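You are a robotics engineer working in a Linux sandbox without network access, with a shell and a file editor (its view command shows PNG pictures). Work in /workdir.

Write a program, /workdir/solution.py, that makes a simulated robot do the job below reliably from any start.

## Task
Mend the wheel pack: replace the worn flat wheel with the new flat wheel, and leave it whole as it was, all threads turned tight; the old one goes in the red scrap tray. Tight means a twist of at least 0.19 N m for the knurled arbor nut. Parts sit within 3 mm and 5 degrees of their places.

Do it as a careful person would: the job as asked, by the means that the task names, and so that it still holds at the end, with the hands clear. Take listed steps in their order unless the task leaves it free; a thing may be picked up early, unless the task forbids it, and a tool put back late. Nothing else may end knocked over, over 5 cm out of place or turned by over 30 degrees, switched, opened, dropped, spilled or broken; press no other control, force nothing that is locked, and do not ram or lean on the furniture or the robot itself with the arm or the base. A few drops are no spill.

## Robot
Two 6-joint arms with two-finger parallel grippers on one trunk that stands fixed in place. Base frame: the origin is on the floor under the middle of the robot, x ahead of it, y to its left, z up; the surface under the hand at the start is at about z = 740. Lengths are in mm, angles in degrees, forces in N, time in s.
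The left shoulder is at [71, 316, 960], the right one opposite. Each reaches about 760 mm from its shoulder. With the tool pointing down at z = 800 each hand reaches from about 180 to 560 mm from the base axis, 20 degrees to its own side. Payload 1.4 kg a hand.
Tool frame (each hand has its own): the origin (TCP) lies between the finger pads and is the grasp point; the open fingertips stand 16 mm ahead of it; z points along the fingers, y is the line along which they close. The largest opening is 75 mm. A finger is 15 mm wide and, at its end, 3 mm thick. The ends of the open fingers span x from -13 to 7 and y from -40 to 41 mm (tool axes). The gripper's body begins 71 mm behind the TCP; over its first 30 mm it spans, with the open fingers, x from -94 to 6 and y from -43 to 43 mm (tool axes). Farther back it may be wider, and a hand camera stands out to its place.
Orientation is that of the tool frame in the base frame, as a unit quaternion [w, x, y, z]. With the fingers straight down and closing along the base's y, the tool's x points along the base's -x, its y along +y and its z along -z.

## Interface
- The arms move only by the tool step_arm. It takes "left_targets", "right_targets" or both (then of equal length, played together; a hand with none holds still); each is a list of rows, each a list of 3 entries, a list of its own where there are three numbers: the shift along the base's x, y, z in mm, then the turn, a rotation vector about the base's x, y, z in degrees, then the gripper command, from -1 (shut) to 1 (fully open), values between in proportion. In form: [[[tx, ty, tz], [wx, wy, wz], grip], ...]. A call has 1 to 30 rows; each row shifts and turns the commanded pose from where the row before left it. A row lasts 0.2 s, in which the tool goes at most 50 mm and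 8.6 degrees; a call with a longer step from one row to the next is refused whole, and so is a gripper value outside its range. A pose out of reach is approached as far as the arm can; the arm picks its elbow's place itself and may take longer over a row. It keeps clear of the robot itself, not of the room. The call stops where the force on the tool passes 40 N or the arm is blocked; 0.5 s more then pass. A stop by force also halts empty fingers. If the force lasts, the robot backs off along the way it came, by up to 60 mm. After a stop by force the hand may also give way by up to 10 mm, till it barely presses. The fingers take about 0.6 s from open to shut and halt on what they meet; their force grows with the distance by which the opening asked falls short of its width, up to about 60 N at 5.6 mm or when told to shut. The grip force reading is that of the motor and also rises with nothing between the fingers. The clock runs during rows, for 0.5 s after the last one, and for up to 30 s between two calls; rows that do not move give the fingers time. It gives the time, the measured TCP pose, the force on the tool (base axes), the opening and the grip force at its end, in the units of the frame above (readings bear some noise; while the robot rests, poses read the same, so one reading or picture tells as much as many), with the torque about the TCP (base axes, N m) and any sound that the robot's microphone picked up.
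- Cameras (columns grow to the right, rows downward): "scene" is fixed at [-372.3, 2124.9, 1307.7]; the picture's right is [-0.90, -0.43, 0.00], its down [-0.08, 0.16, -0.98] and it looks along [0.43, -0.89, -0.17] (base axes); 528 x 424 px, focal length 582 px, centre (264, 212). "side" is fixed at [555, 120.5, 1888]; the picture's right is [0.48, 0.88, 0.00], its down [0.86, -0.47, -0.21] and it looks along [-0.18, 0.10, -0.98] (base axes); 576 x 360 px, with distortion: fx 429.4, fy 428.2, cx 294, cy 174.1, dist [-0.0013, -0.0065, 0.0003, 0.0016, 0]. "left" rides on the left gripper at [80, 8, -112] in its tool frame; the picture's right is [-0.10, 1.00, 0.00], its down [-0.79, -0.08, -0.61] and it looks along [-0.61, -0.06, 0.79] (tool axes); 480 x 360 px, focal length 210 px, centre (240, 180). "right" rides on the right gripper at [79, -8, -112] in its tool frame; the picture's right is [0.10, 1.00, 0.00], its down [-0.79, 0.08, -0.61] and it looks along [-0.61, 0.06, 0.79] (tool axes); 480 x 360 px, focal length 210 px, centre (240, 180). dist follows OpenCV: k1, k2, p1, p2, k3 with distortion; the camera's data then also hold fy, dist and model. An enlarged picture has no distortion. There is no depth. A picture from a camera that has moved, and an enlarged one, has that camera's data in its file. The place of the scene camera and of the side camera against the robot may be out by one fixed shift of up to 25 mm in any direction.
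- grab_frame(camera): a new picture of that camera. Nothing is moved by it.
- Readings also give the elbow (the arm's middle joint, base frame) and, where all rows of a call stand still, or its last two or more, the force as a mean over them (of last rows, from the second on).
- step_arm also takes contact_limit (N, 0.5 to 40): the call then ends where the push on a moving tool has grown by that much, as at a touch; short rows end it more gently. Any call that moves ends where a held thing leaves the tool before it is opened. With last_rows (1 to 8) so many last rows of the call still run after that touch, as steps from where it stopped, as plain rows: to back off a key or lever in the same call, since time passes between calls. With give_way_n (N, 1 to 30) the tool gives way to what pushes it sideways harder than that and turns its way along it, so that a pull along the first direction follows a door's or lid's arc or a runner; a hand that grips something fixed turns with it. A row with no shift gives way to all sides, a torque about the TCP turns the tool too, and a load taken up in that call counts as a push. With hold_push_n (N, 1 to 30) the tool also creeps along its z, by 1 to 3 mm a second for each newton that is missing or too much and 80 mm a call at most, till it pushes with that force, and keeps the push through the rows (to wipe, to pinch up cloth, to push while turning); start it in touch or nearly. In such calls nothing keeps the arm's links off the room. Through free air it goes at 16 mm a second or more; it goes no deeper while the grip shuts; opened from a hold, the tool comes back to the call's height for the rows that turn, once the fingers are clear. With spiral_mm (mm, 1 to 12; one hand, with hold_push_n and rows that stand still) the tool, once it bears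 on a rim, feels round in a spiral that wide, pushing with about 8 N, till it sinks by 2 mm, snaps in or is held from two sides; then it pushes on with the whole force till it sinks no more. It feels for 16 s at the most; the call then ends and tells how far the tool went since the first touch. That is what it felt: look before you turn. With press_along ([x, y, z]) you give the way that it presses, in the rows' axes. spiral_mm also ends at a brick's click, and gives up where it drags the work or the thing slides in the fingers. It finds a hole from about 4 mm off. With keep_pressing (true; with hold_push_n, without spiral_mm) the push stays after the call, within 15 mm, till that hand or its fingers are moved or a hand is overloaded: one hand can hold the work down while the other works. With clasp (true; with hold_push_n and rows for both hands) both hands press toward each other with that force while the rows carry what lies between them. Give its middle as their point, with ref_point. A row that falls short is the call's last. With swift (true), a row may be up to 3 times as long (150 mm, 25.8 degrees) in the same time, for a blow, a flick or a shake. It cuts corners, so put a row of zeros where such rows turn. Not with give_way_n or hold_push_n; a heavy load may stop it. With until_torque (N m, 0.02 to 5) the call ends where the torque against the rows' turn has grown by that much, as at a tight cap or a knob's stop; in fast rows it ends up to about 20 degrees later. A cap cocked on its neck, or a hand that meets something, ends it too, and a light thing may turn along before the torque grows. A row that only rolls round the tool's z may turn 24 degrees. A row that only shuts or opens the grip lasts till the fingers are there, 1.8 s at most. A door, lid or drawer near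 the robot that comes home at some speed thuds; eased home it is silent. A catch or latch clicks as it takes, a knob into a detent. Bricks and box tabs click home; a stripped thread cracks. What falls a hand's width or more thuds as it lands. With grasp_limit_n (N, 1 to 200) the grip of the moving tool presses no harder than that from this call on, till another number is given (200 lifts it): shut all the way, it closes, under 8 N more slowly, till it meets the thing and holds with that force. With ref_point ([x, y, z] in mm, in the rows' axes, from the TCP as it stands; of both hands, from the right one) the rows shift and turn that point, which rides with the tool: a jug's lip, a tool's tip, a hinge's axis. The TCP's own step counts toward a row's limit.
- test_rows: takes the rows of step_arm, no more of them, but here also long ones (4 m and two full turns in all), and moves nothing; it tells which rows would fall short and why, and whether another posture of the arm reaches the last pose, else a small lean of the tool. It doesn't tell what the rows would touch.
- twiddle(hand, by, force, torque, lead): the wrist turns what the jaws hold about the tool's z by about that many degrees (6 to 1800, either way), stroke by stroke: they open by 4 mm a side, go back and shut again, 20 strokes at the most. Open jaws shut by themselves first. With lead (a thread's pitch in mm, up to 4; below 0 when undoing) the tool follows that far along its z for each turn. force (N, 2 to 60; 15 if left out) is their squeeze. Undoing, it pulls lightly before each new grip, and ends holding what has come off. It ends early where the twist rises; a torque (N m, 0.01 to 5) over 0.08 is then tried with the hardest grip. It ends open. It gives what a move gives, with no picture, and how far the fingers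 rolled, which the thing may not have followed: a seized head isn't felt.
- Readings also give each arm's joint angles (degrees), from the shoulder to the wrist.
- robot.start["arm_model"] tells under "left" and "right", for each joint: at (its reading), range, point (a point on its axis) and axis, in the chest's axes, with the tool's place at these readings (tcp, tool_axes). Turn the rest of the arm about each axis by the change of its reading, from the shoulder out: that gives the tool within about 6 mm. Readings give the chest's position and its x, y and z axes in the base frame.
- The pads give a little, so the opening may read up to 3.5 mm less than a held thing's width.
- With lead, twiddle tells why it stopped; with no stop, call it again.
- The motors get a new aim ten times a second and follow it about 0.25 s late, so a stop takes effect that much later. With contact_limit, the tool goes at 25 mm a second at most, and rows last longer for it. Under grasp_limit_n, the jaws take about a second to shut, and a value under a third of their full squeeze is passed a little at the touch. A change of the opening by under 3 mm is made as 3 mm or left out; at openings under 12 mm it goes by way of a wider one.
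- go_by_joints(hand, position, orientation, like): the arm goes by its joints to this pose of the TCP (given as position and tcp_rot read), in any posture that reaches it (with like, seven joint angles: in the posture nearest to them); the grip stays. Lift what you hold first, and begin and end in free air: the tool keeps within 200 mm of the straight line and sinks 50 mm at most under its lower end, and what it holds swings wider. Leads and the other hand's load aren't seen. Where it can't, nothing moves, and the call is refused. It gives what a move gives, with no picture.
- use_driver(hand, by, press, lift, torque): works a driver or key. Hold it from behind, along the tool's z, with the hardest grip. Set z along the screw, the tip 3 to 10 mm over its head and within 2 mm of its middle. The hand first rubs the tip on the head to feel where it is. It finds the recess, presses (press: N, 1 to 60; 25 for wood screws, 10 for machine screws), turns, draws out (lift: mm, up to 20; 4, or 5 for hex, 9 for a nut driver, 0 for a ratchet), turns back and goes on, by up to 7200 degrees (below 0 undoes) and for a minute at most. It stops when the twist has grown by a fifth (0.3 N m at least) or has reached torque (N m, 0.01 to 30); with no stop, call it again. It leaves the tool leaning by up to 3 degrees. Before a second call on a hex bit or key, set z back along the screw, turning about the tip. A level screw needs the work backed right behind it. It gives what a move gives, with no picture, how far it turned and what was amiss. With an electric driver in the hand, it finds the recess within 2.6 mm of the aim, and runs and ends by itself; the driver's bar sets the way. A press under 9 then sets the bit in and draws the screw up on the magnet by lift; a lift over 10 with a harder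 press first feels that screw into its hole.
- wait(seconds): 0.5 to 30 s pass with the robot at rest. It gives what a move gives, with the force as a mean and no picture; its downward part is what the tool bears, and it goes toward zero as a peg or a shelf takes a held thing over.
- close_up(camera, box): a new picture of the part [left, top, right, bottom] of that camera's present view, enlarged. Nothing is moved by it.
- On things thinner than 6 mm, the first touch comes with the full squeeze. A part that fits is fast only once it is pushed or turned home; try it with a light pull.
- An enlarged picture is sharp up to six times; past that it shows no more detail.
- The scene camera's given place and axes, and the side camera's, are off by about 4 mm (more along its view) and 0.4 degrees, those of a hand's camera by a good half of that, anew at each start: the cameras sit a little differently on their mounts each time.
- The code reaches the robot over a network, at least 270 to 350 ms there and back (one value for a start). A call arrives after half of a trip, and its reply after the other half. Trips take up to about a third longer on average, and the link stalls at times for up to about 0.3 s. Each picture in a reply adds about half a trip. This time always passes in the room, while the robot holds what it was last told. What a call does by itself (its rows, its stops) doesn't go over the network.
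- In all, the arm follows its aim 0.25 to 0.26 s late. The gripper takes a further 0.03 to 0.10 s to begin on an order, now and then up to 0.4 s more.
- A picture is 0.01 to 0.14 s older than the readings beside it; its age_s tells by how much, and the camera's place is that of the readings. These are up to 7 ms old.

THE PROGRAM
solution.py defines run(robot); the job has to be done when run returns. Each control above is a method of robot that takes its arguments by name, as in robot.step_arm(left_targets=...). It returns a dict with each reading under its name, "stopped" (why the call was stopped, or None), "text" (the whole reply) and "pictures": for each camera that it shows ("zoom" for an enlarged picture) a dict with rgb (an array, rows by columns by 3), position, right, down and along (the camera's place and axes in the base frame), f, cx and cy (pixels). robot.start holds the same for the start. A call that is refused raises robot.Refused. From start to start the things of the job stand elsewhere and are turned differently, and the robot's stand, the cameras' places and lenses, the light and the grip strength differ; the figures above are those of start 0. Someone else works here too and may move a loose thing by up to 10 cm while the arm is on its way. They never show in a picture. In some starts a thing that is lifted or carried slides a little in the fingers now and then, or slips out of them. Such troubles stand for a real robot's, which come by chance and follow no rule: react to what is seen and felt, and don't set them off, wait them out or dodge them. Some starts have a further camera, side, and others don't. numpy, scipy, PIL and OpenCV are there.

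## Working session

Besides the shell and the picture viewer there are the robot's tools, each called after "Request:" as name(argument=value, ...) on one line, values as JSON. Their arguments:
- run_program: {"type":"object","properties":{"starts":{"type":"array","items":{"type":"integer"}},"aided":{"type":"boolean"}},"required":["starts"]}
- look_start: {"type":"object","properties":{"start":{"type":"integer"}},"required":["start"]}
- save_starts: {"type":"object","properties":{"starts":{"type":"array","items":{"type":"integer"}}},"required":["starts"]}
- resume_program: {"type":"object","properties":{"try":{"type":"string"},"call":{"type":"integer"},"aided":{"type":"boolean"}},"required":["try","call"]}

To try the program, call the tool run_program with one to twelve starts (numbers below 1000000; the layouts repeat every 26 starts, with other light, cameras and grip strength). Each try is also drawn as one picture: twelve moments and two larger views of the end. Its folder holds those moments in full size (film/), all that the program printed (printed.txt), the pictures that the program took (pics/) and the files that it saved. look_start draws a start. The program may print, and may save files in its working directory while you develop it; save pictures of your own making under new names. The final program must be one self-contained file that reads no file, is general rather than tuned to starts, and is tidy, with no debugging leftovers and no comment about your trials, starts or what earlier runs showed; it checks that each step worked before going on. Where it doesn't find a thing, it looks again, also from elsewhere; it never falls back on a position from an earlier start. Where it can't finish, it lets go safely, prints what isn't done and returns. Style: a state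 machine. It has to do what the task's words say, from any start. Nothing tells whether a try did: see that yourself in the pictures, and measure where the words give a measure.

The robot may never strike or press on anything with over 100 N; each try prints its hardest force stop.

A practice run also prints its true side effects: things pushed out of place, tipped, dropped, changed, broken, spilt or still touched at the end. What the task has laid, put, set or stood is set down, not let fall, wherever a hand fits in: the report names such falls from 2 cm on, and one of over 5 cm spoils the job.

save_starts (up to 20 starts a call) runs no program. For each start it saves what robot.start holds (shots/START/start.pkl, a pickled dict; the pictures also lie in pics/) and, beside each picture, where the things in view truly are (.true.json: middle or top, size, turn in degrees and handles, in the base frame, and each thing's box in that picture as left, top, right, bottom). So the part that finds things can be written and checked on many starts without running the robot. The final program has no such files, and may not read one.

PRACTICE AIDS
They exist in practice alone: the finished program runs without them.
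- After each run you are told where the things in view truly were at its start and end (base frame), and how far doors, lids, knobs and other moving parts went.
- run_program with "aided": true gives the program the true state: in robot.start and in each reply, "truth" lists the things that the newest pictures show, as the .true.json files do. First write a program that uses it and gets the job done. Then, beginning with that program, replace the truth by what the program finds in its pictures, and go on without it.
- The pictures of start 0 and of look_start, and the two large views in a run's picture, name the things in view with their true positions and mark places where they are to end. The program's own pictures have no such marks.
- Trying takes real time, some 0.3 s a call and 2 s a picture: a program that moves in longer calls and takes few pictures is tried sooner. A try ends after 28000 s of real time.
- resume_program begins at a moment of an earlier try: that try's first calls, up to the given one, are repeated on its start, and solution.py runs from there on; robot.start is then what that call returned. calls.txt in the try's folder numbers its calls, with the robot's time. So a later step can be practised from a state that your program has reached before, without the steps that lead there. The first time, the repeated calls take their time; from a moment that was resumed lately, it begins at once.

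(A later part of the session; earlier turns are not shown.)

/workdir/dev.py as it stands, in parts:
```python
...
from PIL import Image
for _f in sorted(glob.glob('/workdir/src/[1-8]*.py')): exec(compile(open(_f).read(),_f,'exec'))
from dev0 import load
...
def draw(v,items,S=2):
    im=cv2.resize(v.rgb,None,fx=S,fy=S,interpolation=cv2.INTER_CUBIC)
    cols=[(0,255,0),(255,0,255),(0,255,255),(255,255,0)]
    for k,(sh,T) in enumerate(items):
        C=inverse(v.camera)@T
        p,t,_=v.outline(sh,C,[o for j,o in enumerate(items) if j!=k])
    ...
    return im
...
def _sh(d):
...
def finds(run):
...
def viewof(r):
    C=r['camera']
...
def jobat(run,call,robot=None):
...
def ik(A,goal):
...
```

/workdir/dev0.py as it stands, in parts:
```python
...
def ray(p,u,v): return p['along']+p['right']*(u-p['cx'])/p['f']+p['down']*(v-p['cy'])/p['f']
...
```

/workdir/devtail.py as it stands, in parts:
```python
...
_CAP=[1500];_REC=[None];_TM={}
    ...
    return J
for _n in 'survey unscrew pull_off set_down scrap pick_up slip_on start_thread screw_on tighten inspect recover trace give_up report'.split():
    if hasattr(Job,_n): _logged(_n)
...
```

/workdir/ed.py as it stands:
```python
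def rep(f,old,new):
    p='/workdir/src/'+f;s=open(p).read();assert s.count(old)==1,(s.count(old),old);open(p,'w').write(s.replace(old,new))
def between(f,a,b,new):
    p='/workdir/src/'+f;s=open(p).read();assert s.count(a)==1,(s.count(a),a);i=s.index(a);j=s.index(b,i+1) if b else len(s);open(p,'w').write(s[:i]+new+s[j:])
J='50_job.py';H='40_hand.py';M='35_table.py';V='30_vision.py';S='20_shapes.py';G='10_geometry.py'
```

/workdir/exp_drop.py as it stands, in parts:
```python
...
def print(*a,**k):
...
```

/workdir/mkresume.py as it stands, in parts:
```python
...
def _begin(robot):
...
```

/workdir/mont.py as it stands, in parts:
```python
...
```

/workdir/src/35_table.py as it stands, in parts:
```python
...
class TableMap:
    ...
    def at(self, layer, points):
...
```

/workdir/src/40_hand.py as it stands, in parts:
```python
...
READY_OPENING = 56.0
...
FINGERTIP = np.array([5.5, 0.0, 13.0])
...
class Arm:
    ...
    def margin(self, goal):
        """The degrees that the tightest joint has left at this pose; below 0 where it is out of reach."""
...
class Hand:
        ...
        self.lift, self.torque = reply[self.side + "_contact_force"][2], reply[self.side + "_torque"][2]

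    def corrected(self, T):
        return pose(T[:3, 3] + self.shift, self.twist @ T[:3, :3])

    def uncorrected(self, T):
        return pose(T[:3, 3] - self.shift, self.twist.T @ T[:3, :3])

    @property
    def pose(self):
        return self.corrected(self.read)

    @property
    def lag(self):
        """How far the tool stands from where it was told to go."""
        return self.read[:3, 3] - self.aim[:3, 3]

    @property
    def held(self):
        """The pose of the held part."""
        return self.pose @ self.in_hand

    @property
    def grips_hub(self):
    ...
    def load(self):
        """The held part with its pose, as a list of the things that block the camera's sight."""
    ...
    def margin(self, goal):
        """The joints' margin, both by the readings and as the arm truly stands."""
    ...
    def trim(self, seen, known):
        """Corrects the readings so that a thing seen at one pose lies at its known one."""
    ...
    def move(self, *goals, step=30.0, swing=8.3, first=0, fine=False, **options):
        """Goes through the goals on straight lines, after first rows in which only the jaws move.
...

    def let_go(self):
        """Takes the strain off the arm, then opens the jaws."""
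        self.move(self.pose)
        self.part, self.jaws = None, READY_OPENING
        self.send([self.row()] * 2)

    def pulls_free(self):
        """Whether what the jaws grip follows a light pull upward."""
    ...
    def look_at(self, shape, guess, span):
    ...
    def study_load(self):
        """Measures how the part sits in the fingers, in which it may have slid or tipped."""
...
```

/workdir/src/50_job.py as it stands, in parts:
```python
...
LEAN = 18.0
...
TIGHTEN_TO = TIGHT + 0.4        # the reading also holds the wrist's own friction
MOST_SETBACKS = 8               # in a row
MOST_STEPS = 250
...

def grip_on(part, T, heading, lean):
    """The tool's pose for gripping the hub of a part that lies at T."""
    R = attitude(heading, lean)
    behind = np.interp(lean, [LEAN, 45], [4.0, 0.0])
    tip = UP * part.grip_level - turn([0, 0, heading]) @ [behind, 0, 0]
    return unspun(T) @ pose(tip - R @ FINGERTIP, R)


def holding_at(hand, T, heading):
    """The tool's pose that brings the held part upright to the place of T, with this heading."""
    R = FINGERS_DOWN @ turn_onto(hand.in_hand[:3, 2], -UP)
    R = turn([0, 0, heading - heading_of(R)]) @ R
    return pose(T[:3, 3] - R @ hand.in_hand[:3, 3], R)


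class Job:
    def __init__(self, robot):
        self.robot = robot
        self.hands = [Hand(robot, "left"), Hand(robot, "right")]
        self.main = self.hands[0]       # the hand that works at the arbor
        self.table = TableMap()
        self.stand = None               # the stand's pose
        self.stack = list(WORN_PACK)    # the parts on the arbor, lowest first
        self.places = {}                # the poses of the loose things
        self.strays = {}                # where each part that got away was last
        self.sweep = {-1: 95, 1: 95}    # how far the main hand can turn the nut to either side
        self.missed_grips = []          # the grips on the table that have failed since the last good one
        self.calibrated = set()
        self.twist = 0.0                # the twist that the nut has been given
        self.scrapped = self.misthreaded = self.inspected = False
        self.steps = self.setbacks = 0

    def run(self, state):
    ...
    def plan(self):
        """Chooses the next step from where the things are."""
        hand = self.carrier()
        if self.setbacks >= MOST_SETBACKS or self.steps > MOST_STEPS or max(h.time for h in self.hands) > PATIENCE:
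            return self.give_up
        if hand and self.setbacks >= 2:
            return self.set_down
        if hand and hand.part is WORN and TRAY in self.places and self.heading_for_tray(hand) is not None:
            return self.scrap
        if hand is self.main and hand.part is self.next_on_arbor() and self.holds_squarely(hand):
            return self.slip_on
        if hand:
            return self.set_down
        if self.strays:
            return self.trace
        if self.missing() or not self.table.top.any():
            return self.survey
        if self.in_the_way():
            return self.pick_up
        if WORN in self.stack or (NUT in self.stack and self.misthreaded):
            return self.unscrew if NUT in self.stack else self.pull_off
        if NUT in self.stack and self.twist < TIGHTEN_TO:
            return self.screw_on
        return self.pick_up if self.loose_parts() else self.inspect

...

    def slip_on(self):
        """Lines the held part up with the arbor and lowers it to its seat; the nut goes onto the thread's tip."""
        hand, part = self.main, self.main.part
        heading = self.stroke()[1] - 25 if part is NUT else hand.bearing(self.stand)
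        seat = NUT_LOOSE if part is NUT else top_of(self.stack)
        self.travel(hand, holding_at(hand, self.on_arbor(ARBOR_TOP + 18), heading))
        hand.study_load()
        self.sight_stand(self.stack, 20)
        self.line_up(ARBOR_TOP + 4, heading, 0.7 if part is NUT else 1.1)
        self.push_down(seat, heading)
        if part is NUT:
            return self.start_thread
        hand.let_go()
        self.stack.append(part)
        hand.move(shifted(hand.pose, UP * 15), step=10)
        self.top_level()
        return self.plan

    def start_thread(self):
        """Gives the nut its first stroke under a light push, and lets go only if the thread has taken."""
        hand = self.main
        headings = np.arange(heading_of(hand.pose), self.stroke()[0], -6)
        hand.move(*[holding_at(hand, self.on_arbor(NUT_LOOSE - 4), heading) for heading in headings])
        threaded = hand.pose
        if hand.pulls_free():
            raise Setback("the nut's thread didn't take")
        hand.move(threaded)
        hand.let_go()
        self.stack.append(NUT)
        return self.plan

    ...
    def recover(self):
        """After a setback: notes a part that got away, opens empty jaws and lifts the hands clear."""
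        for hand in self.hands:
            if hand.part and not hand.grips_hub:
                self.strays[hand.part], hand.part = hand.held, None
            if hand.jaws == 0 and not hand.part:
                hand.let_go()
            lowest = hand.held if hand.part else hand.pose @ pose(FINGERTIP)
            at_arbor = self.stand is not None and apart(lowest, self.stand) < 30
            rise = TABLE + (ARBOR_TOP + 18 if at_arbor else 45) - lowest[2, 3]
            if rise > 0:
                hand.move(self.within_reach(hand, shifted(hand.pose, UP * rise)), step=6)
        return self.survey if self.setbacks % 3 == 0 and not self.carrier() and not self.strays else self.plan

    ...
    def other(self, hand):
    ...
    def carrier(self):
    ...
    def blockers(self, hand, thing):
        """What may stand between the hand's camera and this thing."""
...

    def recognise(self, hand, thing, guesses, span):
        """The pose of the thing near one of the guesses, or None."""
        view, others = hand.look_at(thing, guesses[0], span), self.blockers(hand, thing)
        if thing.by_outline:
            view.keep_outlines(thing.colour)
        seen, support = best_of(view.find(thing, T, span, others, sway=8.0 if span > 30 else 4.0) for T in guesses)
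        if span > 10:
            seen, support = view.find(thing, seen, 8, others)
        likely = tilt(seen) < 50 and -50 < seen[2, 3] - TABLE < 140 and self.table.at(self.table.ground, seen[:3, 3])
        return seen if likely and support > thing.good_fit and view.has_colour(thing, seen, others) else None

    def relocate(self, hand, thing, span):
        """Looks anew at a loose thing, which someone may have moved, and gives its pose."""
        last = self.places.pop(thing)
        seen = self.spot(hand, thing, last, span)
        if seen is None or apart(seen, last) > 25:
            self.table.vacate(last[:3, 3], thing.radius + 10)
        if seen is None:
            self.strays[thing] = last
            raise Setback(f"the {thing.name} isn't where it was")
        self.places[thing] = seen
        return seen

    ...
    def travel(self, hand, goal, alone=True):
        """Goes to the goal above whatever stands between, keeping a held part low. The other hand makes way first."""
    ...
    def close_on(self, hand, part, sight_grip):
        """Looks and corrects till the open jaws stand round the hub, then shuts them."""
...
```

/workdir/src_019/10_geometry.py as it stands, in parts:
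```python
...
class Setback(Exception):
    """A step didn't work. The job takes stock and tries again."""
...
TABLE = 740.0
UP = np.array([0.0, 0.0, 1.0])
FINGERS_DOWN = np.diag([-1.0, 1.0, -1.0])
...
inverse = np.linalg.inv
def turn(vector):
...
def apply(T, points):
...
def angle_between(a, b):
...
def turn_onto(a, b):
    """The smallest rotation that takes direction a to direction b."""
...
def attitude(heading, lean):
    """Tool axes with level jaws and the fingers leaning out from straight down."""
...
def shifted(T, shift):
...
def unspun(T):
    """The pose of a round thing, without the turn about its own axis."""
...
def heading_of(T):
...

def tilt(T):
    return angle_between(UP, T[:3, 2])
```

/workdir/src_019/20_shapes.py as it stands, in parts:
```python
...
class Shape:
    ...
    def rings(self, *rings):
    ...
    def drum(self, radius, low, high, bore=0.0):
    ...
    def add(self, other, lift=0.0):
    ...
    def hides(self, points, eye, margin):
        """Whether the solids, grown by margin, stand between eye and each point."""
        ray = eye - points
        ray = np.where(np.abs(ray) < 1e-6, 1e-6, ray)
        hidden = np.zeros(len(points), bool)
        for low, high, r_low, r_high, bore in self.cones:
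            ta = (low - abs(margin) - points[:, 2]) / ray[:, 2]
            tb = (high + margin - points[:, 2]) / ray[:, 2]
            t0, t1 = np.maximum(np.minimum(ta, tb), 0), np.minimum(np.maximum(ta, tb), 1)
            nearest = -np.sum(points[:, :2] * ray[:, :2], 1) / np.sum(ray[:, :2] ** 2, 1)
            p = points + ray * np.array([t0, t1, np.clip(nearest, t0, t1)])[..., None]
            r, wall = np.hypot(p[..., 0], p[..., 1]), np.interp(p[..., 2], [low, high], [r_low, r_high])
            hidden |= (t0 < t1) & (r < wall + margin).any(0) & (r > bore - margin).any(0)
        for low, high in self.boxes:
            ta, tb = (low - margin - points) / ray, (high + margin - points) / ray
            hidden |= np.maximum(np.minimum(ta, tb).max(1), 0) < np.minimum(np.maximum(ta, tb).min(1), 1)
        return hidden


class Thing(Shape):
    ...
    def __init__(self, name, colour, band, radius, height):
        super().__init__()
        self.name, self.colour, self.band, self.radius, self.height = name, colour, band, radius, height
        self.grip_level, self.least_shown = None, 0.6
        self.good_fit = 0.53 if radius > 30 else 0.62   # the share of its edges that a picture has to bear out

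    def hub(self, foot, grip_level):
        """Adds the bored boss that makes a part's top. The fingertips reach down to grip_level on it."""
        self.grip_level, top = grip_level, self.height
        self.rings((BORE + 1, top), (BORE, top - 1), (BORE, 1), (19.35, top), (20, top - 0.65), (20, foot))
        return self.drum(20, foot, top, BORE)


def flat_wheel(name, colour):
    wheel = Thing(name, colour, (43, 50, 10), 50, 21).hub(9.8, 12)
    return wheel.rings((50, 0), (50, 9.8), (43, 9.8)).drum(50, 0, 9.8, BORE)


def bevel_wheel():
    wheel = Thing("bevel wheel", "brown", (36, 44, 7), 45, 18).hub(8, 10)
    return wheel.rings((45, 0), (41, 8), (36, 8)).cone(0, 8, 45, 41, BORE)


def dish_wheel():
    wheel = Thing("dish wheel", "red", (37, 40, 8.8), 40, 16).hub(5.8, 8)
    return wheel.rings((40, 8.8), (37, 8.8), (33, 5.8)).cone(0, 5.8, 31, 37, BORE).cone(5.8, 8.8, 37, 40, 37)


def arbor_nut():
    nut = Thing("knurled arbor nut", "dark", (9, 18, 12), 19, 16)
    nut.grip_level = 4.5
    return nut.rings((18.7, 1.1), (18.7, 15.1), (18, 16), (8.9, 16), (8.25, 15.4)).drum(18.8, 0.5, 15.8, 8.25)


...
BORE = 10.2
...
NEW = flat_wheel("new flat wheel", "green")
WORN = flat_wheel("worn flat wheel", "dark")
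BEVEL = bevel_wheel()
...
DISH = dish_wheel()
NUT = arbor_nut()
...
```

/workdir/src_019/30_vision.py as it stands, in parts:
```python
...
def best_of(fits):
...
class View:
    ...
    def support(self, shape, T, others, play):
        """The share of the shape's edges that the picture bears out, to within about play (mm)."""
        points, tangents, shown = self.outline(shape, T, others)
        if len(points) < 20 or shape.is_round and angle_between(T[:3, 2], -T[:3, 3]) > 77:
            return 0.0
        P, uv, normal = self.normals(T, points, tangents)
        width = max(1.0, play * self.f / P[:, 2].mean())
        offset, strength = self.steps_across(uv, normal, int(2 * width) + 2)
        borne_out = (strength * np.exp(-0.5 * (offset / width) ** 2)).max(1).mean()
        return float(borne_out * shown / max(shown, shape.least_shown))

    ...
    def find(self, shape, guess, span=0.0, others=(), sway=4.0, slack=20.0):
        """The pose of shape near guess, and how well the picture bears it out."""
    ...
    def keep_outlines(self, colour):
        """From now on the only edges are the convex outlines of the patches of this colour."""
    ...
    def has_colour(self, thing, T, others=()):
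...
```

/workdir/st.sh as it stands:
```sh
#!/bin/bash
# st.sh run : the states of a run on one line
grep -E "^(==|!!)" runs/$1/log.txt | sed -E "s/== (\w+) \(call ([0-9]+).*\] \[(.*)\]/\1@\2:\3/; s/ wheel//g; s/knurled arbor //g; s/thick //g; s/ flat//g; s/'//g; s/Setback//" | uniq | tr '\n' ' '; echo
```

View /workdir/v/a.png

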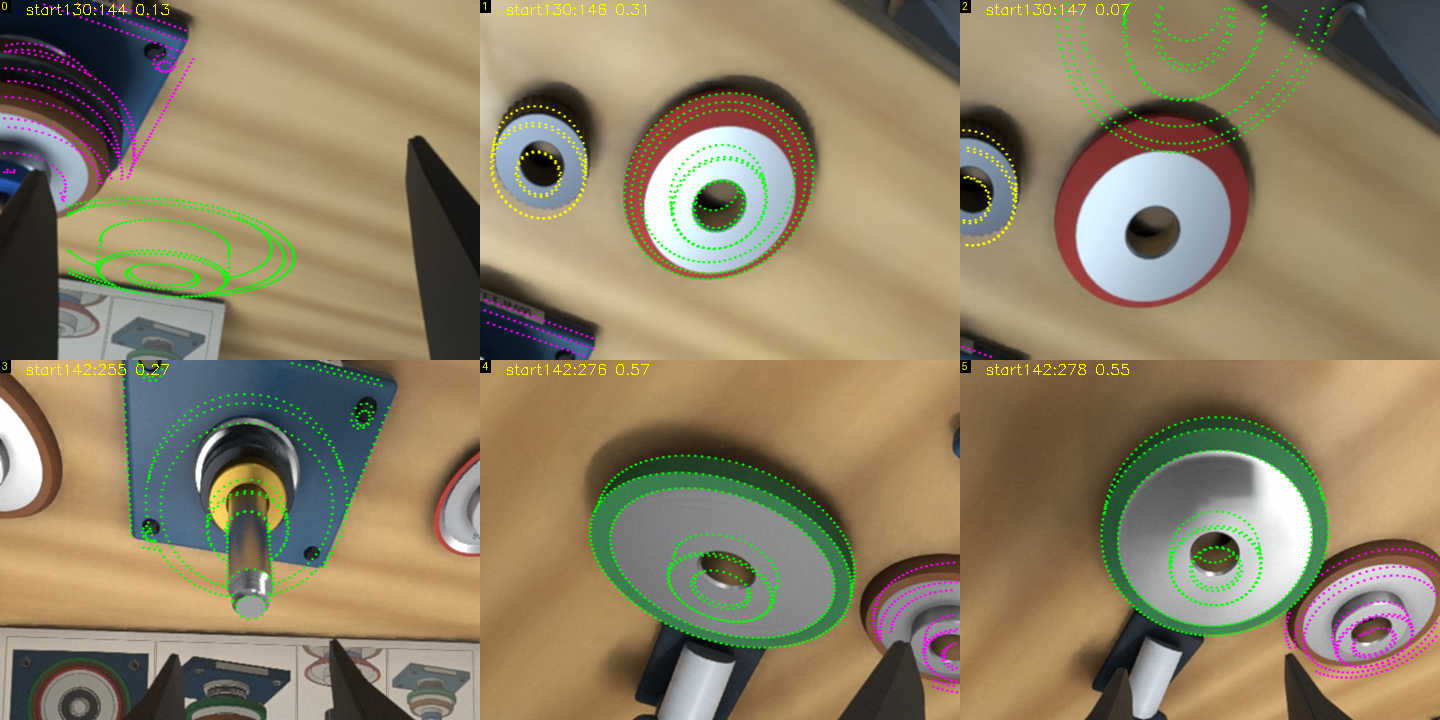

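```bash
cd /workdir && python3 land.py 014 015 016 017 019 2>&1 | cut -c1-150; python3 land.py 018 | cut -c1-130; cat land.py | head -30
```

```text
1 99 set_down knurled a nat from arbor 159 z 10 105 moved [ 1. -0.] z 748.0 tilt 0
10 285 pick_up thick spa nat from arbor 273 z 28 291 moved [-2.  5.] z 745.0 tilt 0
13 238 pick_up new flat  nat from arbor 420 z 36 244 moved [2. 7.] z 750.0 tilt 0
13 275 pick_up new flat  nat from arbor 337 z 36 280 moved [2. 6.] z 750.0 tilt 0
16 226 scrap worn flat nat from arbor 386 z 95 230 moved [-13.  32.] z 762.0 tilt 14
17 112 set_down knurled a nat from arbor 70 z 132 116 moved [19. 59.] z 748.0 tilt 0
107 395 pick_up dish whee nat from arbor 307 z 35 400 moved [  2. -11.] z 748.0 tilt 0
111 257 pick_up new flat  nat from arbor 430 z 37 263 moved [3. 8.] z 750.0 tilt 0
127 162 set_down thick spa nat from arbor 104 z 71 166 moved [-32. -27.] z 745.0 tilt 180
Traceback (most recent call last):
  File "/workdir/land.py", line 16, in <module>
    st=[t['centre'] for n,T in F for t in T if t['name']=='bevel wheel' and 'centre' in t][0]
       ~~~~~~~~~~~~~~~~~~~~~~~~~~~~~~~~~~~~~~~~~~~~~~~~~~~~~~~~~~~~~~~~~~~~~~~~~~~~~~~~~~~^^^
IndexError: list index out of range
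130 140 set_down dish whee TEST from arbor 108 z 106 144 moved [-73.   1.] z 748.0 tilt 180
131 234 scrap worn flat TEST from arbor 579 z 59 238 moved [ 2. -1.] z 754.0 tilt 0
131 378 slip_on dish whee TEST from arbor 170 z 27 383 moved [-9. 24.] z 748.0 tilt 0
131 395 slip_on dish whee TEST from arbor 98 z 105 399 moved [-2. 54.] z 748.0 tilt 0
131 446 slip_on knurled a TEST from arbor 144 z 25 451 moved [-11.  10.] z 748.0 tilt 0
133 177 set_down thick spa TEST from arbor 152 z 37 182 moved [  4. -16.] z 745.0 tilt 0
133 216 set_down worn flat TEST from arbor 220 z 92 220 moved [12. 27.] z 750.0 tilt 0
133 341 slip_on thick spa TEST from arbor 84 z 114 345 moved [-1.  9.] z 745.0 tilt 0
133 390 slip_on dish whee TEST from arbor 196 z 36 395 moved [-8. 20.] z 748.0 tilt 0
134 212 set_down worn flat TEST from arbor 202 z 86 216 moved [10. 23.] z 750.0 tilt 0
134 232 scrap worn flat TEST from arbor 330 z 86 236 moved [13. 10.] z 790.0 tilt 66
136 311 slip_on bevel whe TEST from arbor 56 z 132 315 moved [-36.  28.] z 758.0 tilt 12
136 367 slip_on thick spa TEST from arbor 121 z 77 371 moved [1. 6.] z 745.0 tilt 0
138 151 set_down dish whee TEST from arbor 101 z 108 155 moved [ -0. -16.] z 757.0 tilt 18
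138 191 set_down thick spa TEST from arbor 119 z 77 195 moved [  5. -17.] z 745.0 tilt 0
138 254 scrap worn flat TEST from arbor 361 z 78 258 moved [-1.  2.] z 769.0 tilt 10
138 372 slip_on thick spa TEST from arbor 95 z 78 376 moved [2. 7.] z 745.0 tilt 0
138 390 slip_on thick spa TEST from arbor 41 z 123 394 moved [  5. 121.] z 745.0 tilt 180
138 410 slip_on thick spa TEST from arbor 42 z 124 414 moved [ 13. 135.] z 745.0 tilt 180
140 116 set_down knurled a TEST from arbor 73 z 128 120 moved [-7. -6.] z 748.0 tilt 180
140 228 scrap worn flat TEST from arbor 475 z 36 232 moved [-8. 31.] z 750.0 tilt 0
140 250 scrap worn flat TEST from arbor 587 z 36 254 moved [-2.  1.] z 754.0 tilt 0
141 421 slip_on knurled a TEST from arbor 81 z 124 425 moved [-51.  15.] z 748.0 tilt 180
141 498 slip_on knurled a TEST from arbor 5 z 131 502 moved [1. 5.] z 857.0 tilt 180
142 138 set_down dish whee TEST from arbor 106 z 93 142 moved [ 0. 53.] z 748.0 tilt 0
142 249 slip_on new flat  TEST from arbor 25 z 134 253 moved [ -75. -149.] z 751.0 tilt 180
145 283 set_down new flat  TEST from arbor 353 z 82 287 moved [26. -6.] z 750.0 tilt 0
145 486 slip_on knurled a TEST from arbor 3 z 124 490 moved [-71.  79.] z 748.0 tilt 180
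145 575 slip_on knurled a TEST from arbor 0 z 121 579 moved [0. 0.] z 857.0 tilt 180
148 179 set_down bevel whe TEST from arbor 111 z 109 183 moved [-5.  3.] z 757.0 tilt 10
150 172 set_down thick spa TEST from arbor 79 z 122 180 moved [-24. 106.] z 745.0 tilt 180
150 214 set_down worn flat TEST from arbor 23 z 134 218 moved [18. 14.] z 794.0 tilt 0
150 299 slip_on new flat  TEST from arbor 193 z 31 304 moved [ -8. -18.] z 750.0 tilt 0
150 415 slip_on dish whee TEST from arbor 148 z 49 419 moved [-3. 10.] z 748.0 tilt 0
150 461 slip_on knurled a TEST from arbor 3 z 126 465 moved [-544. 1036.] z 19.0 tilt 90
from dev import *
import re,os
np.set_printoptions(precision=0)
for run in [r for r in sorted(os.listdir('runs')) if r[:3] in sys.argv[1:]]:
    if not os.path.exists(f'runs/{run}/log.txt'):continue
    L=open(f'runs/{run}/log.txt').read().split('\n');F=None
    for i,l in enumerate(L):
        if l.startswith('!!') and 'slipped' in l:
            if F is None:
                F=[];f=open(f'runs/{run}/finds.pkl','rb')
                while True:
                    try:r=pickle.load(f)
                    except Exception:break
                    if r['n']>1100:break
                    F.append((r['n'],r['truth'] or []))
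                st=[t['centre'] for n,T in F for t in T if t['name']=='bevel wheel' and 'centre' in t][0]
            p=[x for x in L[:i] if x.startswith('#')][-1];nm=re.search('the (.*) slipped',l)[1]
            m=re.match(r'#(\d+) t(\d+) .*-> (\[.*?\])',p);n=int(m[1]);P=np.array(eval(m[3]))
            t=[(k,t) for k,T in F if k>n+2 for t in T if t['name']==nm and 'centre' in t][:1]
            print(run[9:],n,l.split()[1],nm[:9],'TEST' if any(x.startswith('DROP') for x in L[i-4:i]) else 'nat','from arbor',round(norm(P[:2]-st[:2])),'z',round(P[2]-770),*([t[0][0],'moved',np.array(t[0][1]['centre'][:2])-P[:2],'z',t[0][1]['centre'][2],'tilt',t[0][1]['tilt']] if t else []))
```

```bash
cd /workdir && cat > t2.py <<'EOF'
from dev import *
J=jobat('019_start201',100)
for x,z in ((400,940),(430,940),(380,960)):
  for h in J.hands:
    out=[]
    for heading in (-90,-45,0,45,90):
        T=pose([x,0,z],turn([-90*h.outward,0,0]))
        g=grip_on(NUT,T,heading,15)
        out.append((heading,round(h.arm.margin(g)),round(h.arm.margin(shifted(g,T[:3,2]*65)))))
    print(x,z,h.side,out)
for h in J.hands:
    for heading in (-90,-45,0,45,90):
        T=pose([400,0,940],turn([-90*h.outward,0,0]));g=grip_on(NUT,T,heading,15)
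        print(h.side,heading,ik(h.arm,g).round(),'cam',apply(g,[80,0,-112]).round(),'z',g[:3,2])
EOF
python3 t2.py; ./st.sh 019_start201
```

```text
400 940 left [(-90, -1, -1), (-45, -1, -1), (0, 8, 6), (45, 3, 13), (90, -1, 1)]
400 940 right [(-90, -1, 1), (-45, 3, 13), (0, 8, 6), (45, -1, -1), (90, -1, -1)]
430 940 left [(-90, -1, -1), (-45, -1, -1), (0, 12, 10), (45, 4, 14), (90, -1, 3)]
430 940 right [(-90, -1, 3), (-45, 4, 14), (0, 12, 10), (45, -1, -1), (90, -1, -1)]
380 960 left [(-90, -1, -1), (-45, -1, -1), (0, 10, 8), (45, 2, 12), (90, -1, -1)]
380 960 right [(-90, -1, -1), (-45, 2, 12), (0, 10, 7), (45, -1, -1), (90, -1, -1)]
left -90 [  18.   50.    0.  125. -127.   23.   39.] cam [400. 106. 832.] z [ 0.   -0.97  0.26]
left -45 [  18.   44.    0.  131. -106.   30.   65.] cam [323. 106. 863.] z [ 0.18 -0.97  0.18]
left 0 [ 18.  37.   0. 133. -80.  33.  90.] cam [292. 106. 940.] z [ 0.26 -0.97 -0.  ]
left 45 [ 18.  31.   0. 132. -52.  30. 116.] cam [ 323.  106. 1017.] z [ 0.18 -0.97 -0.18]
left 90 [ 18.  29.   0. 127. -25.  23. 141.] cam [ 400.  106. 1048.] z [ 0.   -0.97 -0.26]
right -90 [ 18.  29.   0. 127. -25.  23. 141.] cam [ 400. -106. 1048.] z [ 0.    0.97 -0.26]
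right -45 [ 18.  31.   0. 132. -52.  30. 116.] cam [ 323. -106. 1017.] z [ 0.18  0.97 -0.18]
right 0 [ 18.  37.   0. 133. -80.  33.  90.] cam [ 292. -106.  940.] z [ 0.26  0.97 -0.  ]
right 45 [  18.   44.    0.  131. -106.   30.   64.] cam [ 323. -106.  863.] z [0.18 0.97 0.18]
right 90 [  18.   50.    0.  125. -127.   23.   39.] cam [ 400. -106.  832.] z [0.   0.97 0.26]
survey@0: unscrew@44: set_down@120:nut pull_off@131: set_down@142:dish pull_off@153: set_down@164:spacer pull_off@176: set_down@187:bevel pull_off@197: set_down@208:worn pick_up@218: scrap@230:worn pick_up@245: slip_on@257:new pick_up@282: slip_on@293:bevel pick_up@318: slip_on@327:spacer pick_up@346: slip_on@357:dish pick_up@379: slip_on@390:nut start_thread@405:nut screw_on@410: tighten@470: inspect@498: report@505: 
```

```bash
cd /workdir && cat > t2.py <<'EOF'
from dev import *
from multiprocessing import Pool
import itertools
J=jobat('019_start201',100);A,B=[h.arm for h in J.hands]
HS=np.arange(-120,121,15)
def f(c):
    x,y,z,roll,yaw=c
    ax=turn([0,0,yaw])@turn([-roll,0,0])@UP
    T=pose([x,y,z],turn_onto(UP,ax));U=pose([x,y,z],turn_onto(UP,-ax))
    a=[(min(A.margin(grip_on(NUT,T,h,l)) for l in (15,28)),h,grip_on(NUT,T,h,15)) for h in HS]
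    if max(q[0] for q in a)<8: return None
    b=[(min(B.margin(shifted(grip_on(NUT,U,h,18),-ax*d)) for d in (0,65)),h,grip_on(NUT,U,h,18)) for h in HS]
    o=[(min(p[0],q[0]),p[1],q[1],angle_between(p[2][:3,1],q[2][:3,1])) for p in a for q in b if abs(p[2][:3,1]@q[2][:3,1])<0.2]
    return max(o)+(c,)
with Pool() as P: R=[r for r in P.map(f,list(itertools.product((400,460),(-60,0,60),(960,),(60,75,90,105),(-30,-15,0,15,30)))) if r]
for r in sorted(R,reverse=True)[:16]: print(np.round(r[:4]),r[4])
EOF
time python3 t2.py; nproc
```

```text
[ 11.  90. -30.  90.] (400, 0, 960, 90, -15)
[  8.  75. -15.  90.] (460, 0, 960, 90, -15)
[  6.   0. -90.  90.] (460, -60, 960, 90, 0)
[ 6. 75. 15. 90.] (460, 60, 960, 90, 0)
[  5.  75. -15.  90.] (460, -60, 960, 90, -15)
[  3.  90. -30.  90.] (400, 60, 960, 90, -15)
[  3.   0. -90.  90.] (400, -60, 960, 90, 0)
[ 2. 60.  0. 90.] (460, 60, 960, 90, -15)
[  2.  15. -75.  90.] (400, 0, 960, 90, 15)
[  1.  30. -90.  90.] (460, 60, 960, 90, 15)
[ 0. 75. 15. 90.] (400, 60, 960, 90, 0)
[ -1. 120. 120.  90.] (460, 60, 960, 75, -15)
[ -1. 120. 120.  90.] (460, 0, 960, 75, -15)
[ -1. 120. 120.  90.] (460, -60, 960, 75, -15)
[ -1. 120. 120.  90.] (400, 60, 960, 75, -15)
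[ -1. 120. 120.  90.] (400, 0, 960, 75, -15)
2
real	0m14.424s
user	0m27.754s
sys	0m0.116s
```

```bash
cd /workdir && sed -i 's/<0.2\]/<0.36]/; s/HS=np.arange(-120,121,15)/HS=np.arange(-100,101,10)/; s/itertools.product(.*)))) if r/itertools.product((400,430,460),(-30,0,30),(900,950),(83,90,97),(-20,-12,-4)))) if r/' t2.py && time python3 t2.py
```

```text
[ 13.  70. -20. 106.] (460, 0, 950, 90, -12)
[ 13.  80. -30. 106.] (430, 0, 950, 90, -12)
[ 13.  70. -40. 110.] (460, -30, 950, 90, -20)
[ 13.  90. -30.  96.] (430, 30, 950, 90, -12)
[ 13.  80. -20.  96.] (460, 30, 950, 90, -12)
[ 12. 100. -30.  86.] (400, 30, 950, 90, -12)
[ 12.  70. -40. 110.] (430, -30, 950, 90, -20)
[ 11.  70. -40. 110.] (430, 0, 950, 90, -20)
[ 10.  80. -30. 106.] (400, 0, 950, 90, -12)
[  9.  90. -30.  96.] (460, 0, 900, 90, -12)
[  9.  90. -30.  96.] (460, 30, 900, 90, -12)
[  9.  60. -30. 110.] (460, 0, 950, 90, -20)
[  9. 100. -40.  96.] (430, 0, 900, 90, -12)
[  8. 100. -40.  96.] (430, 30, 900, 90, -12)
[  7.  90. -40.  90.] (400, -30, 950, 90, -20)
[  7.  70. -40. 110.] (400, 30, 950, 90, -20)
real	0m23.715s
user	0m44.647s
sys	0m0.111s
```

```bash
cd /workdir && cat > t.py <<'EOF'
from ed import *
rep(G,'''def tilt(T):
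    return angle_between(UP, T[:3, 2])
''','''def tilt(T):
    return angle_between(UP, T[:3, 2])


def backed(T, axis_of, distance):
    """T, shifted along the axis of another pose."""
    return shifted(T, axis_of[:3, 2] * distance)
''') if 0 else None
rep(S,'''    def hub(self, foot''','''    def overturned(self, T):
        """The pose in which the thing takes up the same room the other way up."""
        return T @ pose(UP * self.height, turn([180, 0, 0]))

    def hub(self, foot''')
rep(S,'''        return self.drum(20, foot, top, BORE)''','''        self.rings(*[(BORE + 0.4, 0)] * 6)      # weighs heavily: the bore's mouth tells which way up a wheel lies
        return self.drum(20, foot, top, BORE)''')
rep(S,'''wheel.rings((50, 0), (50, 9.8)''','''wheel.rings((43, 0), (50, 0), (50, 9.8)''')
rep(S,'''wheel.rings((45, 0), (41, 8)''','''wheel.rings((36, 0), (45, 0), (41, 8)''')
rep(S,'''wheel.rings((40, 8.8), (37''','''wheel.rings((31, 0), (40, 8.8), (37''')
rep(S,'''    return nut.rings((18.7, 1.1), (18.7, 15.1), (18, 16), (8.9, 16), (8.25, 15.4)).drum''','''    nut.rings((8.25, 0.6), (8.9, 0), (18, 0), (18.7, 1.1), (18.7, 15.1), (18, 16), (8.9, 16), (8.25, 15.4))
    return nut.drum''')
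rep(V,'''angle_between(T[:3, 2], -T[:3, 3]) > 77:''','''abs(angle_between(T[:3, 2], T[:3, 3]) - 90) < 13:''')
EOF
python3 t.py; cat > t2.py <<'EOF'
from dev import *
ims=[]
for run,n,th in (('018_start130',146,DISH),('018_start130',148,DISH),('018_start142',276,NEW),('018_start142',280,NEW)):
    F=[];f=open(f'runs/{run}/finds.pkl','rb')
    while True:
        r=pickle.load(f)
        if r['n']==n: break
    v=viewof(r);T,s=v.find(th,th.overturned(r['T']),20);T,s=v.find(th,T,8);print(s,T[:3,3],tilt(T),v.has_colour(th,T))
    ims.append(draw(v,[(th,T)],2))
Image.fromarray(np.vstack([np.hstack(ims[:2]),np.hstack(ims[2:])])).resize((1440,1080)).save('v/a.png')
EOF
rm -f v/a.png; python3 t2.py
```

```text
0.6751754407530521 [361.37 497.   758.67] 178.6300216296758 True
0.6898198734781228 [361.45 497.07 758.34] 178.59150286102755 True
0.6993584147934205 [365.02 237.92 755.65] 178.3589659147837 True
0.6996382810743482 [370.78 242.59 750.63] 178.83424128801158 True
```

View /workdir/v/a.png

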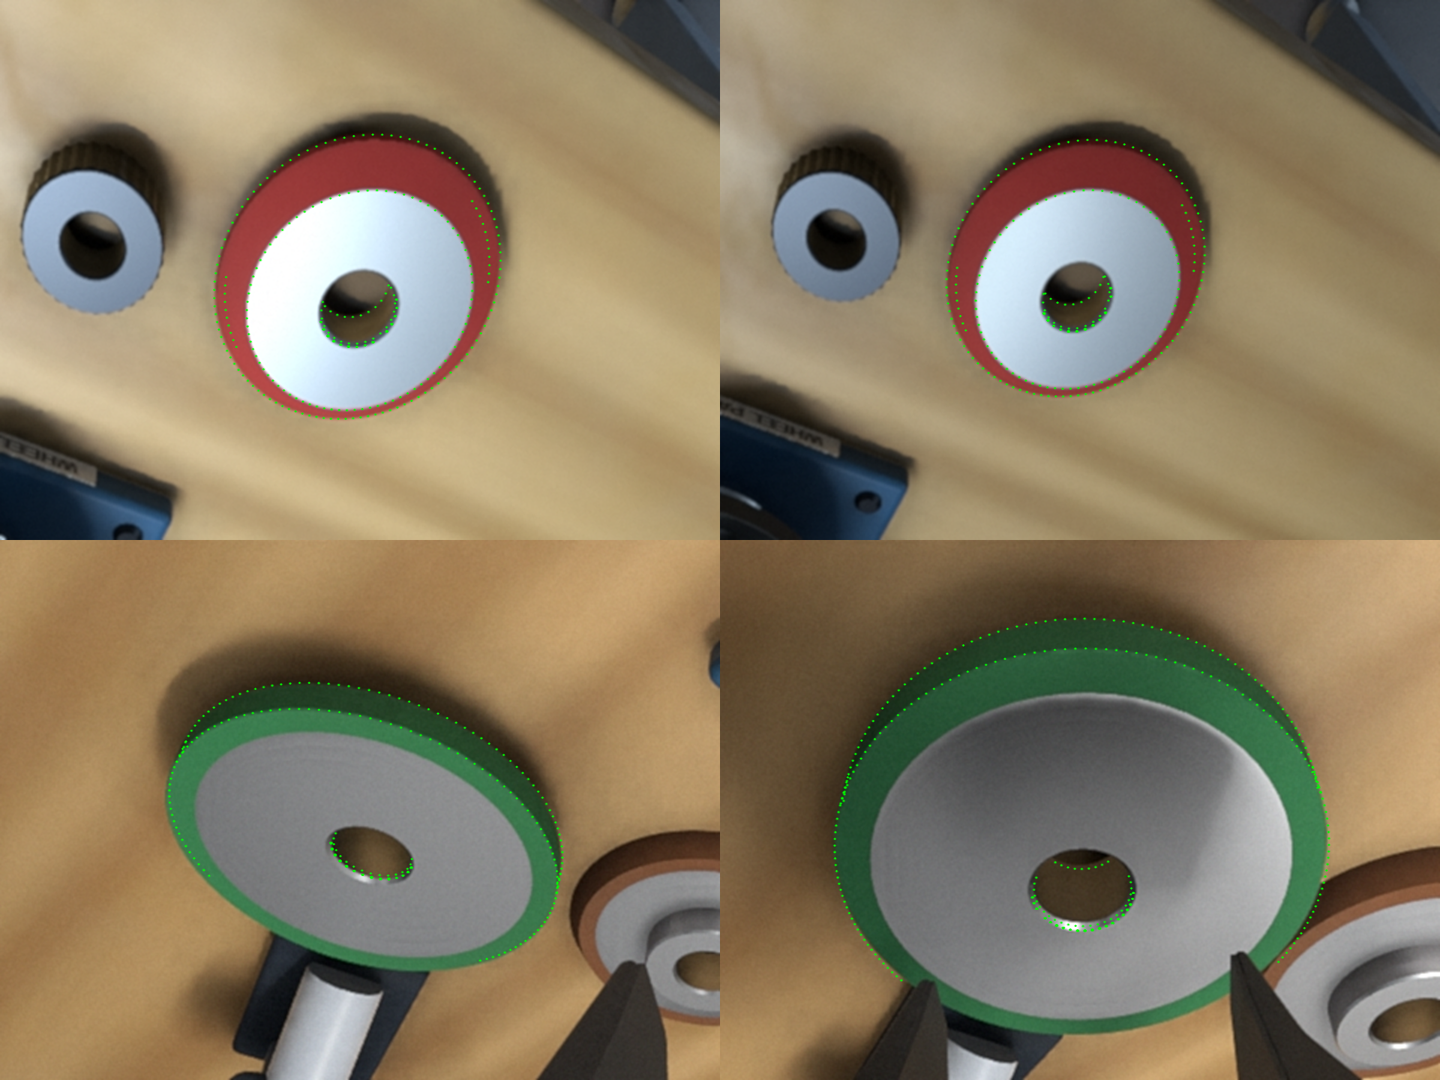

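```bash
cd /workdir && cat > t.py <<'EOF'
from ed import *
rep(S,'''            ta = (low - abs(margin) - points[:, 2]) / ray[:, 2]
            tb = (high + margin - points[:, 2]) / ray[:, 2]
''','''            ta = (low - under - points[:, 2]) / ray[:, 2]
            tb = (high + over - points[:, 2]) / ray[:, 2]
''')
rep(S,'''        hidden = np.zeros(len(points), bool)
''','''        hidden = np.zeros(len(points), bool)
        under, over = (abs(margin), margin) if eye[2] > 0 else (margin, abs(margin))
''')
rep(S,'(BORE + 0.4, 0)] * 6)      #','(BORE + 1, 0)] * 6)    #')
rep(S,'nut.rings((8.25, 0.6), (8.9, 0)','nut.rings((8.9, 0)')
rep(S,'''        self.grip_level, self.least_shown = None, 0.6
        self.good_fit = 0.53 if radius > 30 else 0.62   #''','''        self.grip_level, self.least_shown = None, 0.6
        self.is_wide = radius > 30
        self.good_fit = 0.53 if self.is_wide else 0.62  #''')
rep(G,'''    return angle_between(UP, T[:3, 2])
''','''    return angle_between(UP, T[:3, 2])


def upside_down(T):
    return tilt(T) > 120
''')
between(J,'def grip_on(part','class Job','''def grip_on(part, T, heading, lean):
    """The tool's pose for gripping a part at T by its hub; a wheel that lies upside down, between its bore and its rim."""
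    R = attitude(heading, lean)
    tip = np.array([np.interp(lean, [LEAN, 45], [-4.0, 0.0]), 0, part.grip_level])
    if upside_down(T):
        T = part.overturned(T)
        if part.is_wide:
            tip = np.array([tip[0] - 0.5, READY_OPENING / 2 + 2, part.height - 12])
    return unspun(T) @ pose(turn([0, 0, heading]) @ tip - R @ FINGERTIP, R)


def holding_at(hand, T, heading):
    """The tool's pose that brings the held part to lie at T, with this heading."""
    in_hand = hand.part.overturned(hand.in_hand) if hand.holds_upside_down else hand.in_hand
    R = FINGERS_DOWN @ turn_onto(in_hand[:3, 2], -UP)
    R = turn([0, 0, heading - heading_of(R)]) @ R
    return unspun(T) @ pose(-R @ in_hand[:3, 3], R)


''')
rep(H,'''    @property
    def grips_hub(self):
        return self.jaws == 0 and 32 < self.opening < 44
''','''    @property
    def has_hold(self):
        return self.jaws == 0 and 28 < self.opening < 48

    @property
    def holds_upside_down(self):
        return self.in_hand[2, 2] > 0
''')
import re
for f in (H,J):
    p='/workdir/src/'+f;s=open(p).read().replace('grips_hub','has_hold');open(p,'w').write(s)
rep(H,'''    def let_go(self):
        """Takes the strain off the arm, then opens the jaws."""
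        self.move(self.pose)
        self.part, self.jaws = None, READY_OPENING
''','''    def let_go(self):
        """Takes the strain off the arm, then opens the jaws: only a little where a finger may be in a bore."""
        self.move(self.pose)
        self.part, self.jaws = None, self.opening + 12 if self.part and self.holds_upside_down else READY_OPENING
''')
rep(J,'''            return self.set_down
        if hand and hand.part is WORN and''','''            return self.set_down
        if hand and hand.holds_upside_down:
            return self.turn_over
        if hand and hand.part is WORN and''')
rep(J,'''    def slip_on(self):''','''    def turn_over(self):
        """Holds an upside-down part out to the other hand, which takes it from the far side."""
        giver = self.carrier()
        taker, part, side = self.other(giver), giver.part, giver.outward
        axis = turn([0, 0, -12 * side]) @ [0, side, 0]
        self.travel(giver, holding_at(giver, pose(MEETING, turn_onto(UP, axis)), 85 * side))

        def grip(distance):
            return shifted(grip_on(part, giver.held, -30 * side, LEAN), -axis * distance)

        def sight(span, distance=0):
            seen, support = taker.look_at(part, giver.held, span).find(part, giver.held, span, sway=8.0)
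            if support < part.good_fit:
                raise Setback(f"the {part.name} doesn't show in the {giver.side} hand")
            taker.trim(seen, giver.held)
            return grip(distance)

        taker.jaws = READY_OPENING
        self.travel(taker, grip(70), alone=False)
        try:
            for span, distance in ((45, 28), (10, 1)):
                taker.move(sight(span, distance), step=10)
            self.close_on(taker, part, lambda: sight(6))
        except Setback:
            taker.let_go()
            taker.move(grip(70), step=10)
            raise
        taker.part, taker.in_hand = part, inverse(grip(0)) @ giver.held
        giver.let_go()
        giver.move(shifted(giver.pose, axis * 60), step=10)
        taker.study_load()
        return self.plan

    def slip_on(self):''')
rep(J,'''MOST_SETBACKS = 8 ''','''MEETING = (430, 0, TABLE + 225)     # where one hand passes a part to the other
MOST_SETBACKS = 8 ''')
rep(J,'''        if hand.pulls_free():
            raise Setback("the nut's thread didn't take")
''','''        if hand.pulls_free():
            self.false_starts += 1
            if self.false_starts % 2 == 0:
                hand.in_hand = NUT.overturned(hand.in_hand)
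            raise Setback("the nut's thread didn't take")
''')
rep(J,'''"""Gives the nut its first stroke under a light push, and lets go only if the thread has taken."""''','''"""Gives the nut its first stroke under a light push, and lets go only if the thread has taken.

        Both faces of the nut look alike: if it fails twice, it counts as upside down.
        """''')
rep(J,'''        self.steps = self.setbacks = 0
''','''        self.steps = self.setbacks = self.false_starts = 0
''')
rep(J,'''        self.sweep = {''','''        self.fallen = set()             # the wheels that may have landed upside down
        self.sweep = {''')
rep(J,'''                self.strays[hand.part], hand.part = hand.held, None
''','''                self.fallen.add(hand.part)
                self.strays[hand.part], hand.part = pose(hand.held[:3, 3]), None
''')
rep(J,'''        seen, support = best_of(view.find(thing, T, span, others, sway=8.0 if span > 30 else 4.0) for T in guesses)
''','''        if thing in self.fallen and thing.is_wide:
            guesses = guesses + [thing.overturned(T) for T in guesses]
        seen, support = best_of(view.find(thing, T, span, others, sway=8.0 if span > 30 else 4.0) for T in guesses)
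''')
rep(J,'''likely = tilt(seen) < 50 and''','''likely = abs(tilt(seen) - 90) > 40 and''')
rep(J,'''        self.fallen = set()             # the wheels that may have landed upside down
''','''        self.fallen = set()             # the parts that have been dropped
''')
EOF
python3 t.py; cat > t2.py <<'EOF'
from dev import *
import random
from multiprocessing import Pool
ALL={t.name:t for t in (NEW,WORN,BEVEL,DISH)}
def recs(run,top=600):
    f=open(f'runs/{run}/finds.pkl','rb')
    while True:
        try:r=pickle.load(f)
        except Exception:return
        if r['n']>top:return
        yield r
def one(run):
    out=[];random.seed(1)
    for r in recs(run):
        th=ALL.get(r['shape'].get('name'))
        if th and r['s']>0.53 and r['T'][2,3]<755 and random.random()<0.35:
            v=viewof(r);o=[(dev._sh(a),w) for a,w in r['k']['others']]
            a=v.find(th,r['T'],10,o)[1];b=v.find(th,th.overturned(r['T']),20,o)[1]
            out.append((th.name,r['s'],a,b,run,r['n']))
    return out
import dev
for run,n,th in (('018_start130',146,DISH),('018_start130',148,DISH),('018_start142',276,NEW),('018_start142',280,NEW),('018_start142',282,NEW)):
    r=[r for r in recs(run,n)][-1];v=viewof(r);T,s=v.find(th,th.overturned(r['T']),20);print(r['s'],s,T[:3,3],tilt(T),v.has_colour(th,T))
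with Pool() as P: R=sum(P.map(one,[r[5:] for r in sorted(glob.glob('runs/019_*'))]),[])
for n in ALL:
    X=np.array([x[1:4] for x in R if x[0]==n]);print(n,len(X),'old/new/flipped min',X.min(0),'med',np.median(X,0),'max',X.max(0),'least lead',(X[:,1]-X[:,2]).min())
print(sorted(R,key=lambda x:x[2]-x[3])[:4])
EOF
time python3 t2.py
```

```text
0.30852773670632794 0.7886027555982494 [361.72 497.45 757.39] 178.6263236987519 True
0.28567130763477966 0.780034515584989 [361.71 497.43 757.26] 178.63474442889384 True
0.565677949424955 0.8444550665007183 [364.5  238.93 757.98] 179.01603480010255 True
0.5410968264669819 0.8537323297731125 [370.71 242.55 750.02] 179.90906073025752 True
0.5262203256682089 0.8663294902650165 [370.94 242.79 750.26] 179.94570690131022 True
new flat wheel 65 old/new/flipped min [0.73 0.73 0.39] med [0.81 0.81 0.51] max [0.86 0.86 0.73] least lead 0.08395363296545078
worn flat wheel 63 old/new/flipped min [0.75 0.75 0.42] med [0.82 0.82 0.51] max [0.88 0.88 0.63] least lead 0.1685984622643969
bevel wheel 28 old/new/flipped min [0.74 0.74 0.42] med [0.79 0.79 0.49] max [0.86 0.86 0.55] least lead 0.23466737439789243
dish wheel 30 old/new/flipped min [0.73 0.73 0.59] med [0.8  0.8  0.65] max [0.87 0.87 0.78] least lead 0.04124364034136374
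[('dish wheel', 0.8171856081371448, 0.8171118143389856, 0.7758681739976219, '019_start201', 354), ('dish wheel', 0.8162343552810498, 0.8162357326288944, 0.771718232750291, '019_start201', 352), ('dish wheel', 0.766646776734929, 0.7666410308918669, 0.6884729899110822, '019_start204', 397), ('dish wheel', 0.8415513735096594, 0.841559795820603, 0.7622209257017492, '019_start200', 372)]
real	0m34.141s
user	1m5.251s
sys	0m0.378s
```

```bash
cd /workdir && cat > t.py <<'EOF'
from ed import *
between(J,'    def recognise(self','    def relocate(','''    def recognise(self, hand, thing, guesses, span):
        """The pose of the thing near one of the guesses, or None."""
        def merit(fit):
            return fit[1] - 0.12 * upside_down(fit[0])  # an underside has few edges, so it fits more readily

        view, others = hand.look_at(thing, guesses[0], span), self.blockers(hand, thing)
        if thing.by_outline:
            view.keep_outlines(thing.colour)
        if thing in self.fallen and thing.is_wide:
            guesses = guesses + [thing.overturned(T) for T in guesses]
        fit = max((view.find(thing, T, span, others, sway=8.0 if span > 30 else 4.0) for T in guesses), key=merit)
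        if span > 10:
            fit = view.find(thing, fit[0], 8, others)
        seen = fit[0]
        likely = abs(tilt(seen) - 90) > 40 and -50 < seen[2, 3] - TABLE < 140 and self.table.at(self.table.ground, seen[:3, 3])
        return seen if likely and merit(fit) > thing.good_fit and view.has_colour(thing, seen, others) else None

''')
EOF
python3 t.py; sed -i "s/'survey unscrew/'turn_over survey unscrew/" devtail.py; cat > exp1.py <<'EOF'
class _Stop(BaseException): pass
def run(robot):
    robot,J,state=_begin(robot)
    for k,v in dict(fallen={NEW,DISH,BEVEL,WORN},missed_grips=[],false_starts=0).items(): J.__dict__.setdefault(k,v)
    for h in J.hands: h.time=0;h.lift=0
    _CAP[0]=130
    try: J.run(state)
    except RuntimeError as e: print(e)
EOF
./st.sh 018_start141 | cut -c1-900; python3 mkresume.py 018_start130 142 exp1.py
```

```text
survey@0: unscrew@44: set_down@120:nut pull_off@131: set_down@144:dish pull_off@155: set_down@166:spacer pull_off@177: set_down@188:bevel pull_off@200: set_down@211:worn pick_up@221: pick_up@224: scrap@235:worn pick_up@251: set_down@261:new pick_up@271: slip_on@282:new pick_up@307: slip_on@318:bevel pick_up@343: slip_on@354:spacer pick_up@376: slip_on@387:dish pick_up@409: slip_on@420:nut !!  slip_on (the nut slipped out of the left hand) recover@421:nut trace@423: pick_up@438: slip_on@449:nut start_thread@467:nut !!  start_thread ("the nuts thread didnt take") recover@469:nut slip_on@470:nut start_thread@479:nut !!  start_thread ("the nuts thread didnt take") recover@481:nut slip_on@482:nut start_thread@494:nut !!  start_thread ("the nuts thread didnt take") recover@496:nut slip_on@497:nut !!  slip_on (the nut slipped out of the left hand) recover@498:nut trace@500: unscrew@502: !!  uns
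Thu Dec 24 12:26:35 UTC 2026
142 trace
```

Request:
resume_program(try="018_start130", call=142, aided=true)

```text
start 130: the program ran to its end; ended at 497 s after 130 calls; force stops 0; side effects: wp flat is still touched; picture: runs/020_start130/film.png
truly, at the start (base frame, mm): new flat wheel middle [456.0, 25.0, 750.0], turned -39.0 degrees; bevel wheel middle [503.0, 415.0, 814.0], turned -90.0 degrees; dish wheel middle [503.0, 415.0, 841.0], turned -90.0 degrees; knurled arbor nut middle [503.0, 415.0, 857.0], turned -90.0 degrees; worn flat wheel middle [503.0, 415.0, 794.0], turned -90.0 degrees; red scrap tray top [463.0, -155.0, 744.0], turned -90.0 degrees; red scrap tray middle [463.0, -155.0, 751.0], turned -90.0 degrees
truly, at the end (base frame, mm): thin spacer middle [503.0, 415.0, 780.0], turned -90.0 degrees; new flat wheel middle [504.0, 415.0, 874.0], turned -19.0 degrees; bevel wheel middle [369.0, 318.0, 749.0], turned -101.0 degrees; thick spacer middle [407.0, 532.0, 745.0], turned -70.0 degrees; dish wheel middle [373.0, 103.0, 748.0], turned 138.0 degrees; knurled arbor nut middle [372.0, 423.0, 748.0], turned -69.0 degrees; worn flat wheel middle [517.0, 565.0, 750.0], turned -72.0 degrees; red scrap tray top [463.0, -155.0, 744.0], turned -90.0 degrees; desk code reader middle [453.0, 155.0, 769.0], turned -80.0 degrees; wheel pack leaflet middle [805.0, 415.0, 873.0], turned -84.0 degrees; red scrap tray middle [463.0, -155.0, 751.0], turned -90.0 degrees
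Setback in set_down: the right hand didn't get there: out of reach.
Setback in set_down: the right hand didn't get there: out of reach.
Setback in set_down: the right hand didn't get there: out of reach.
dev cap
```

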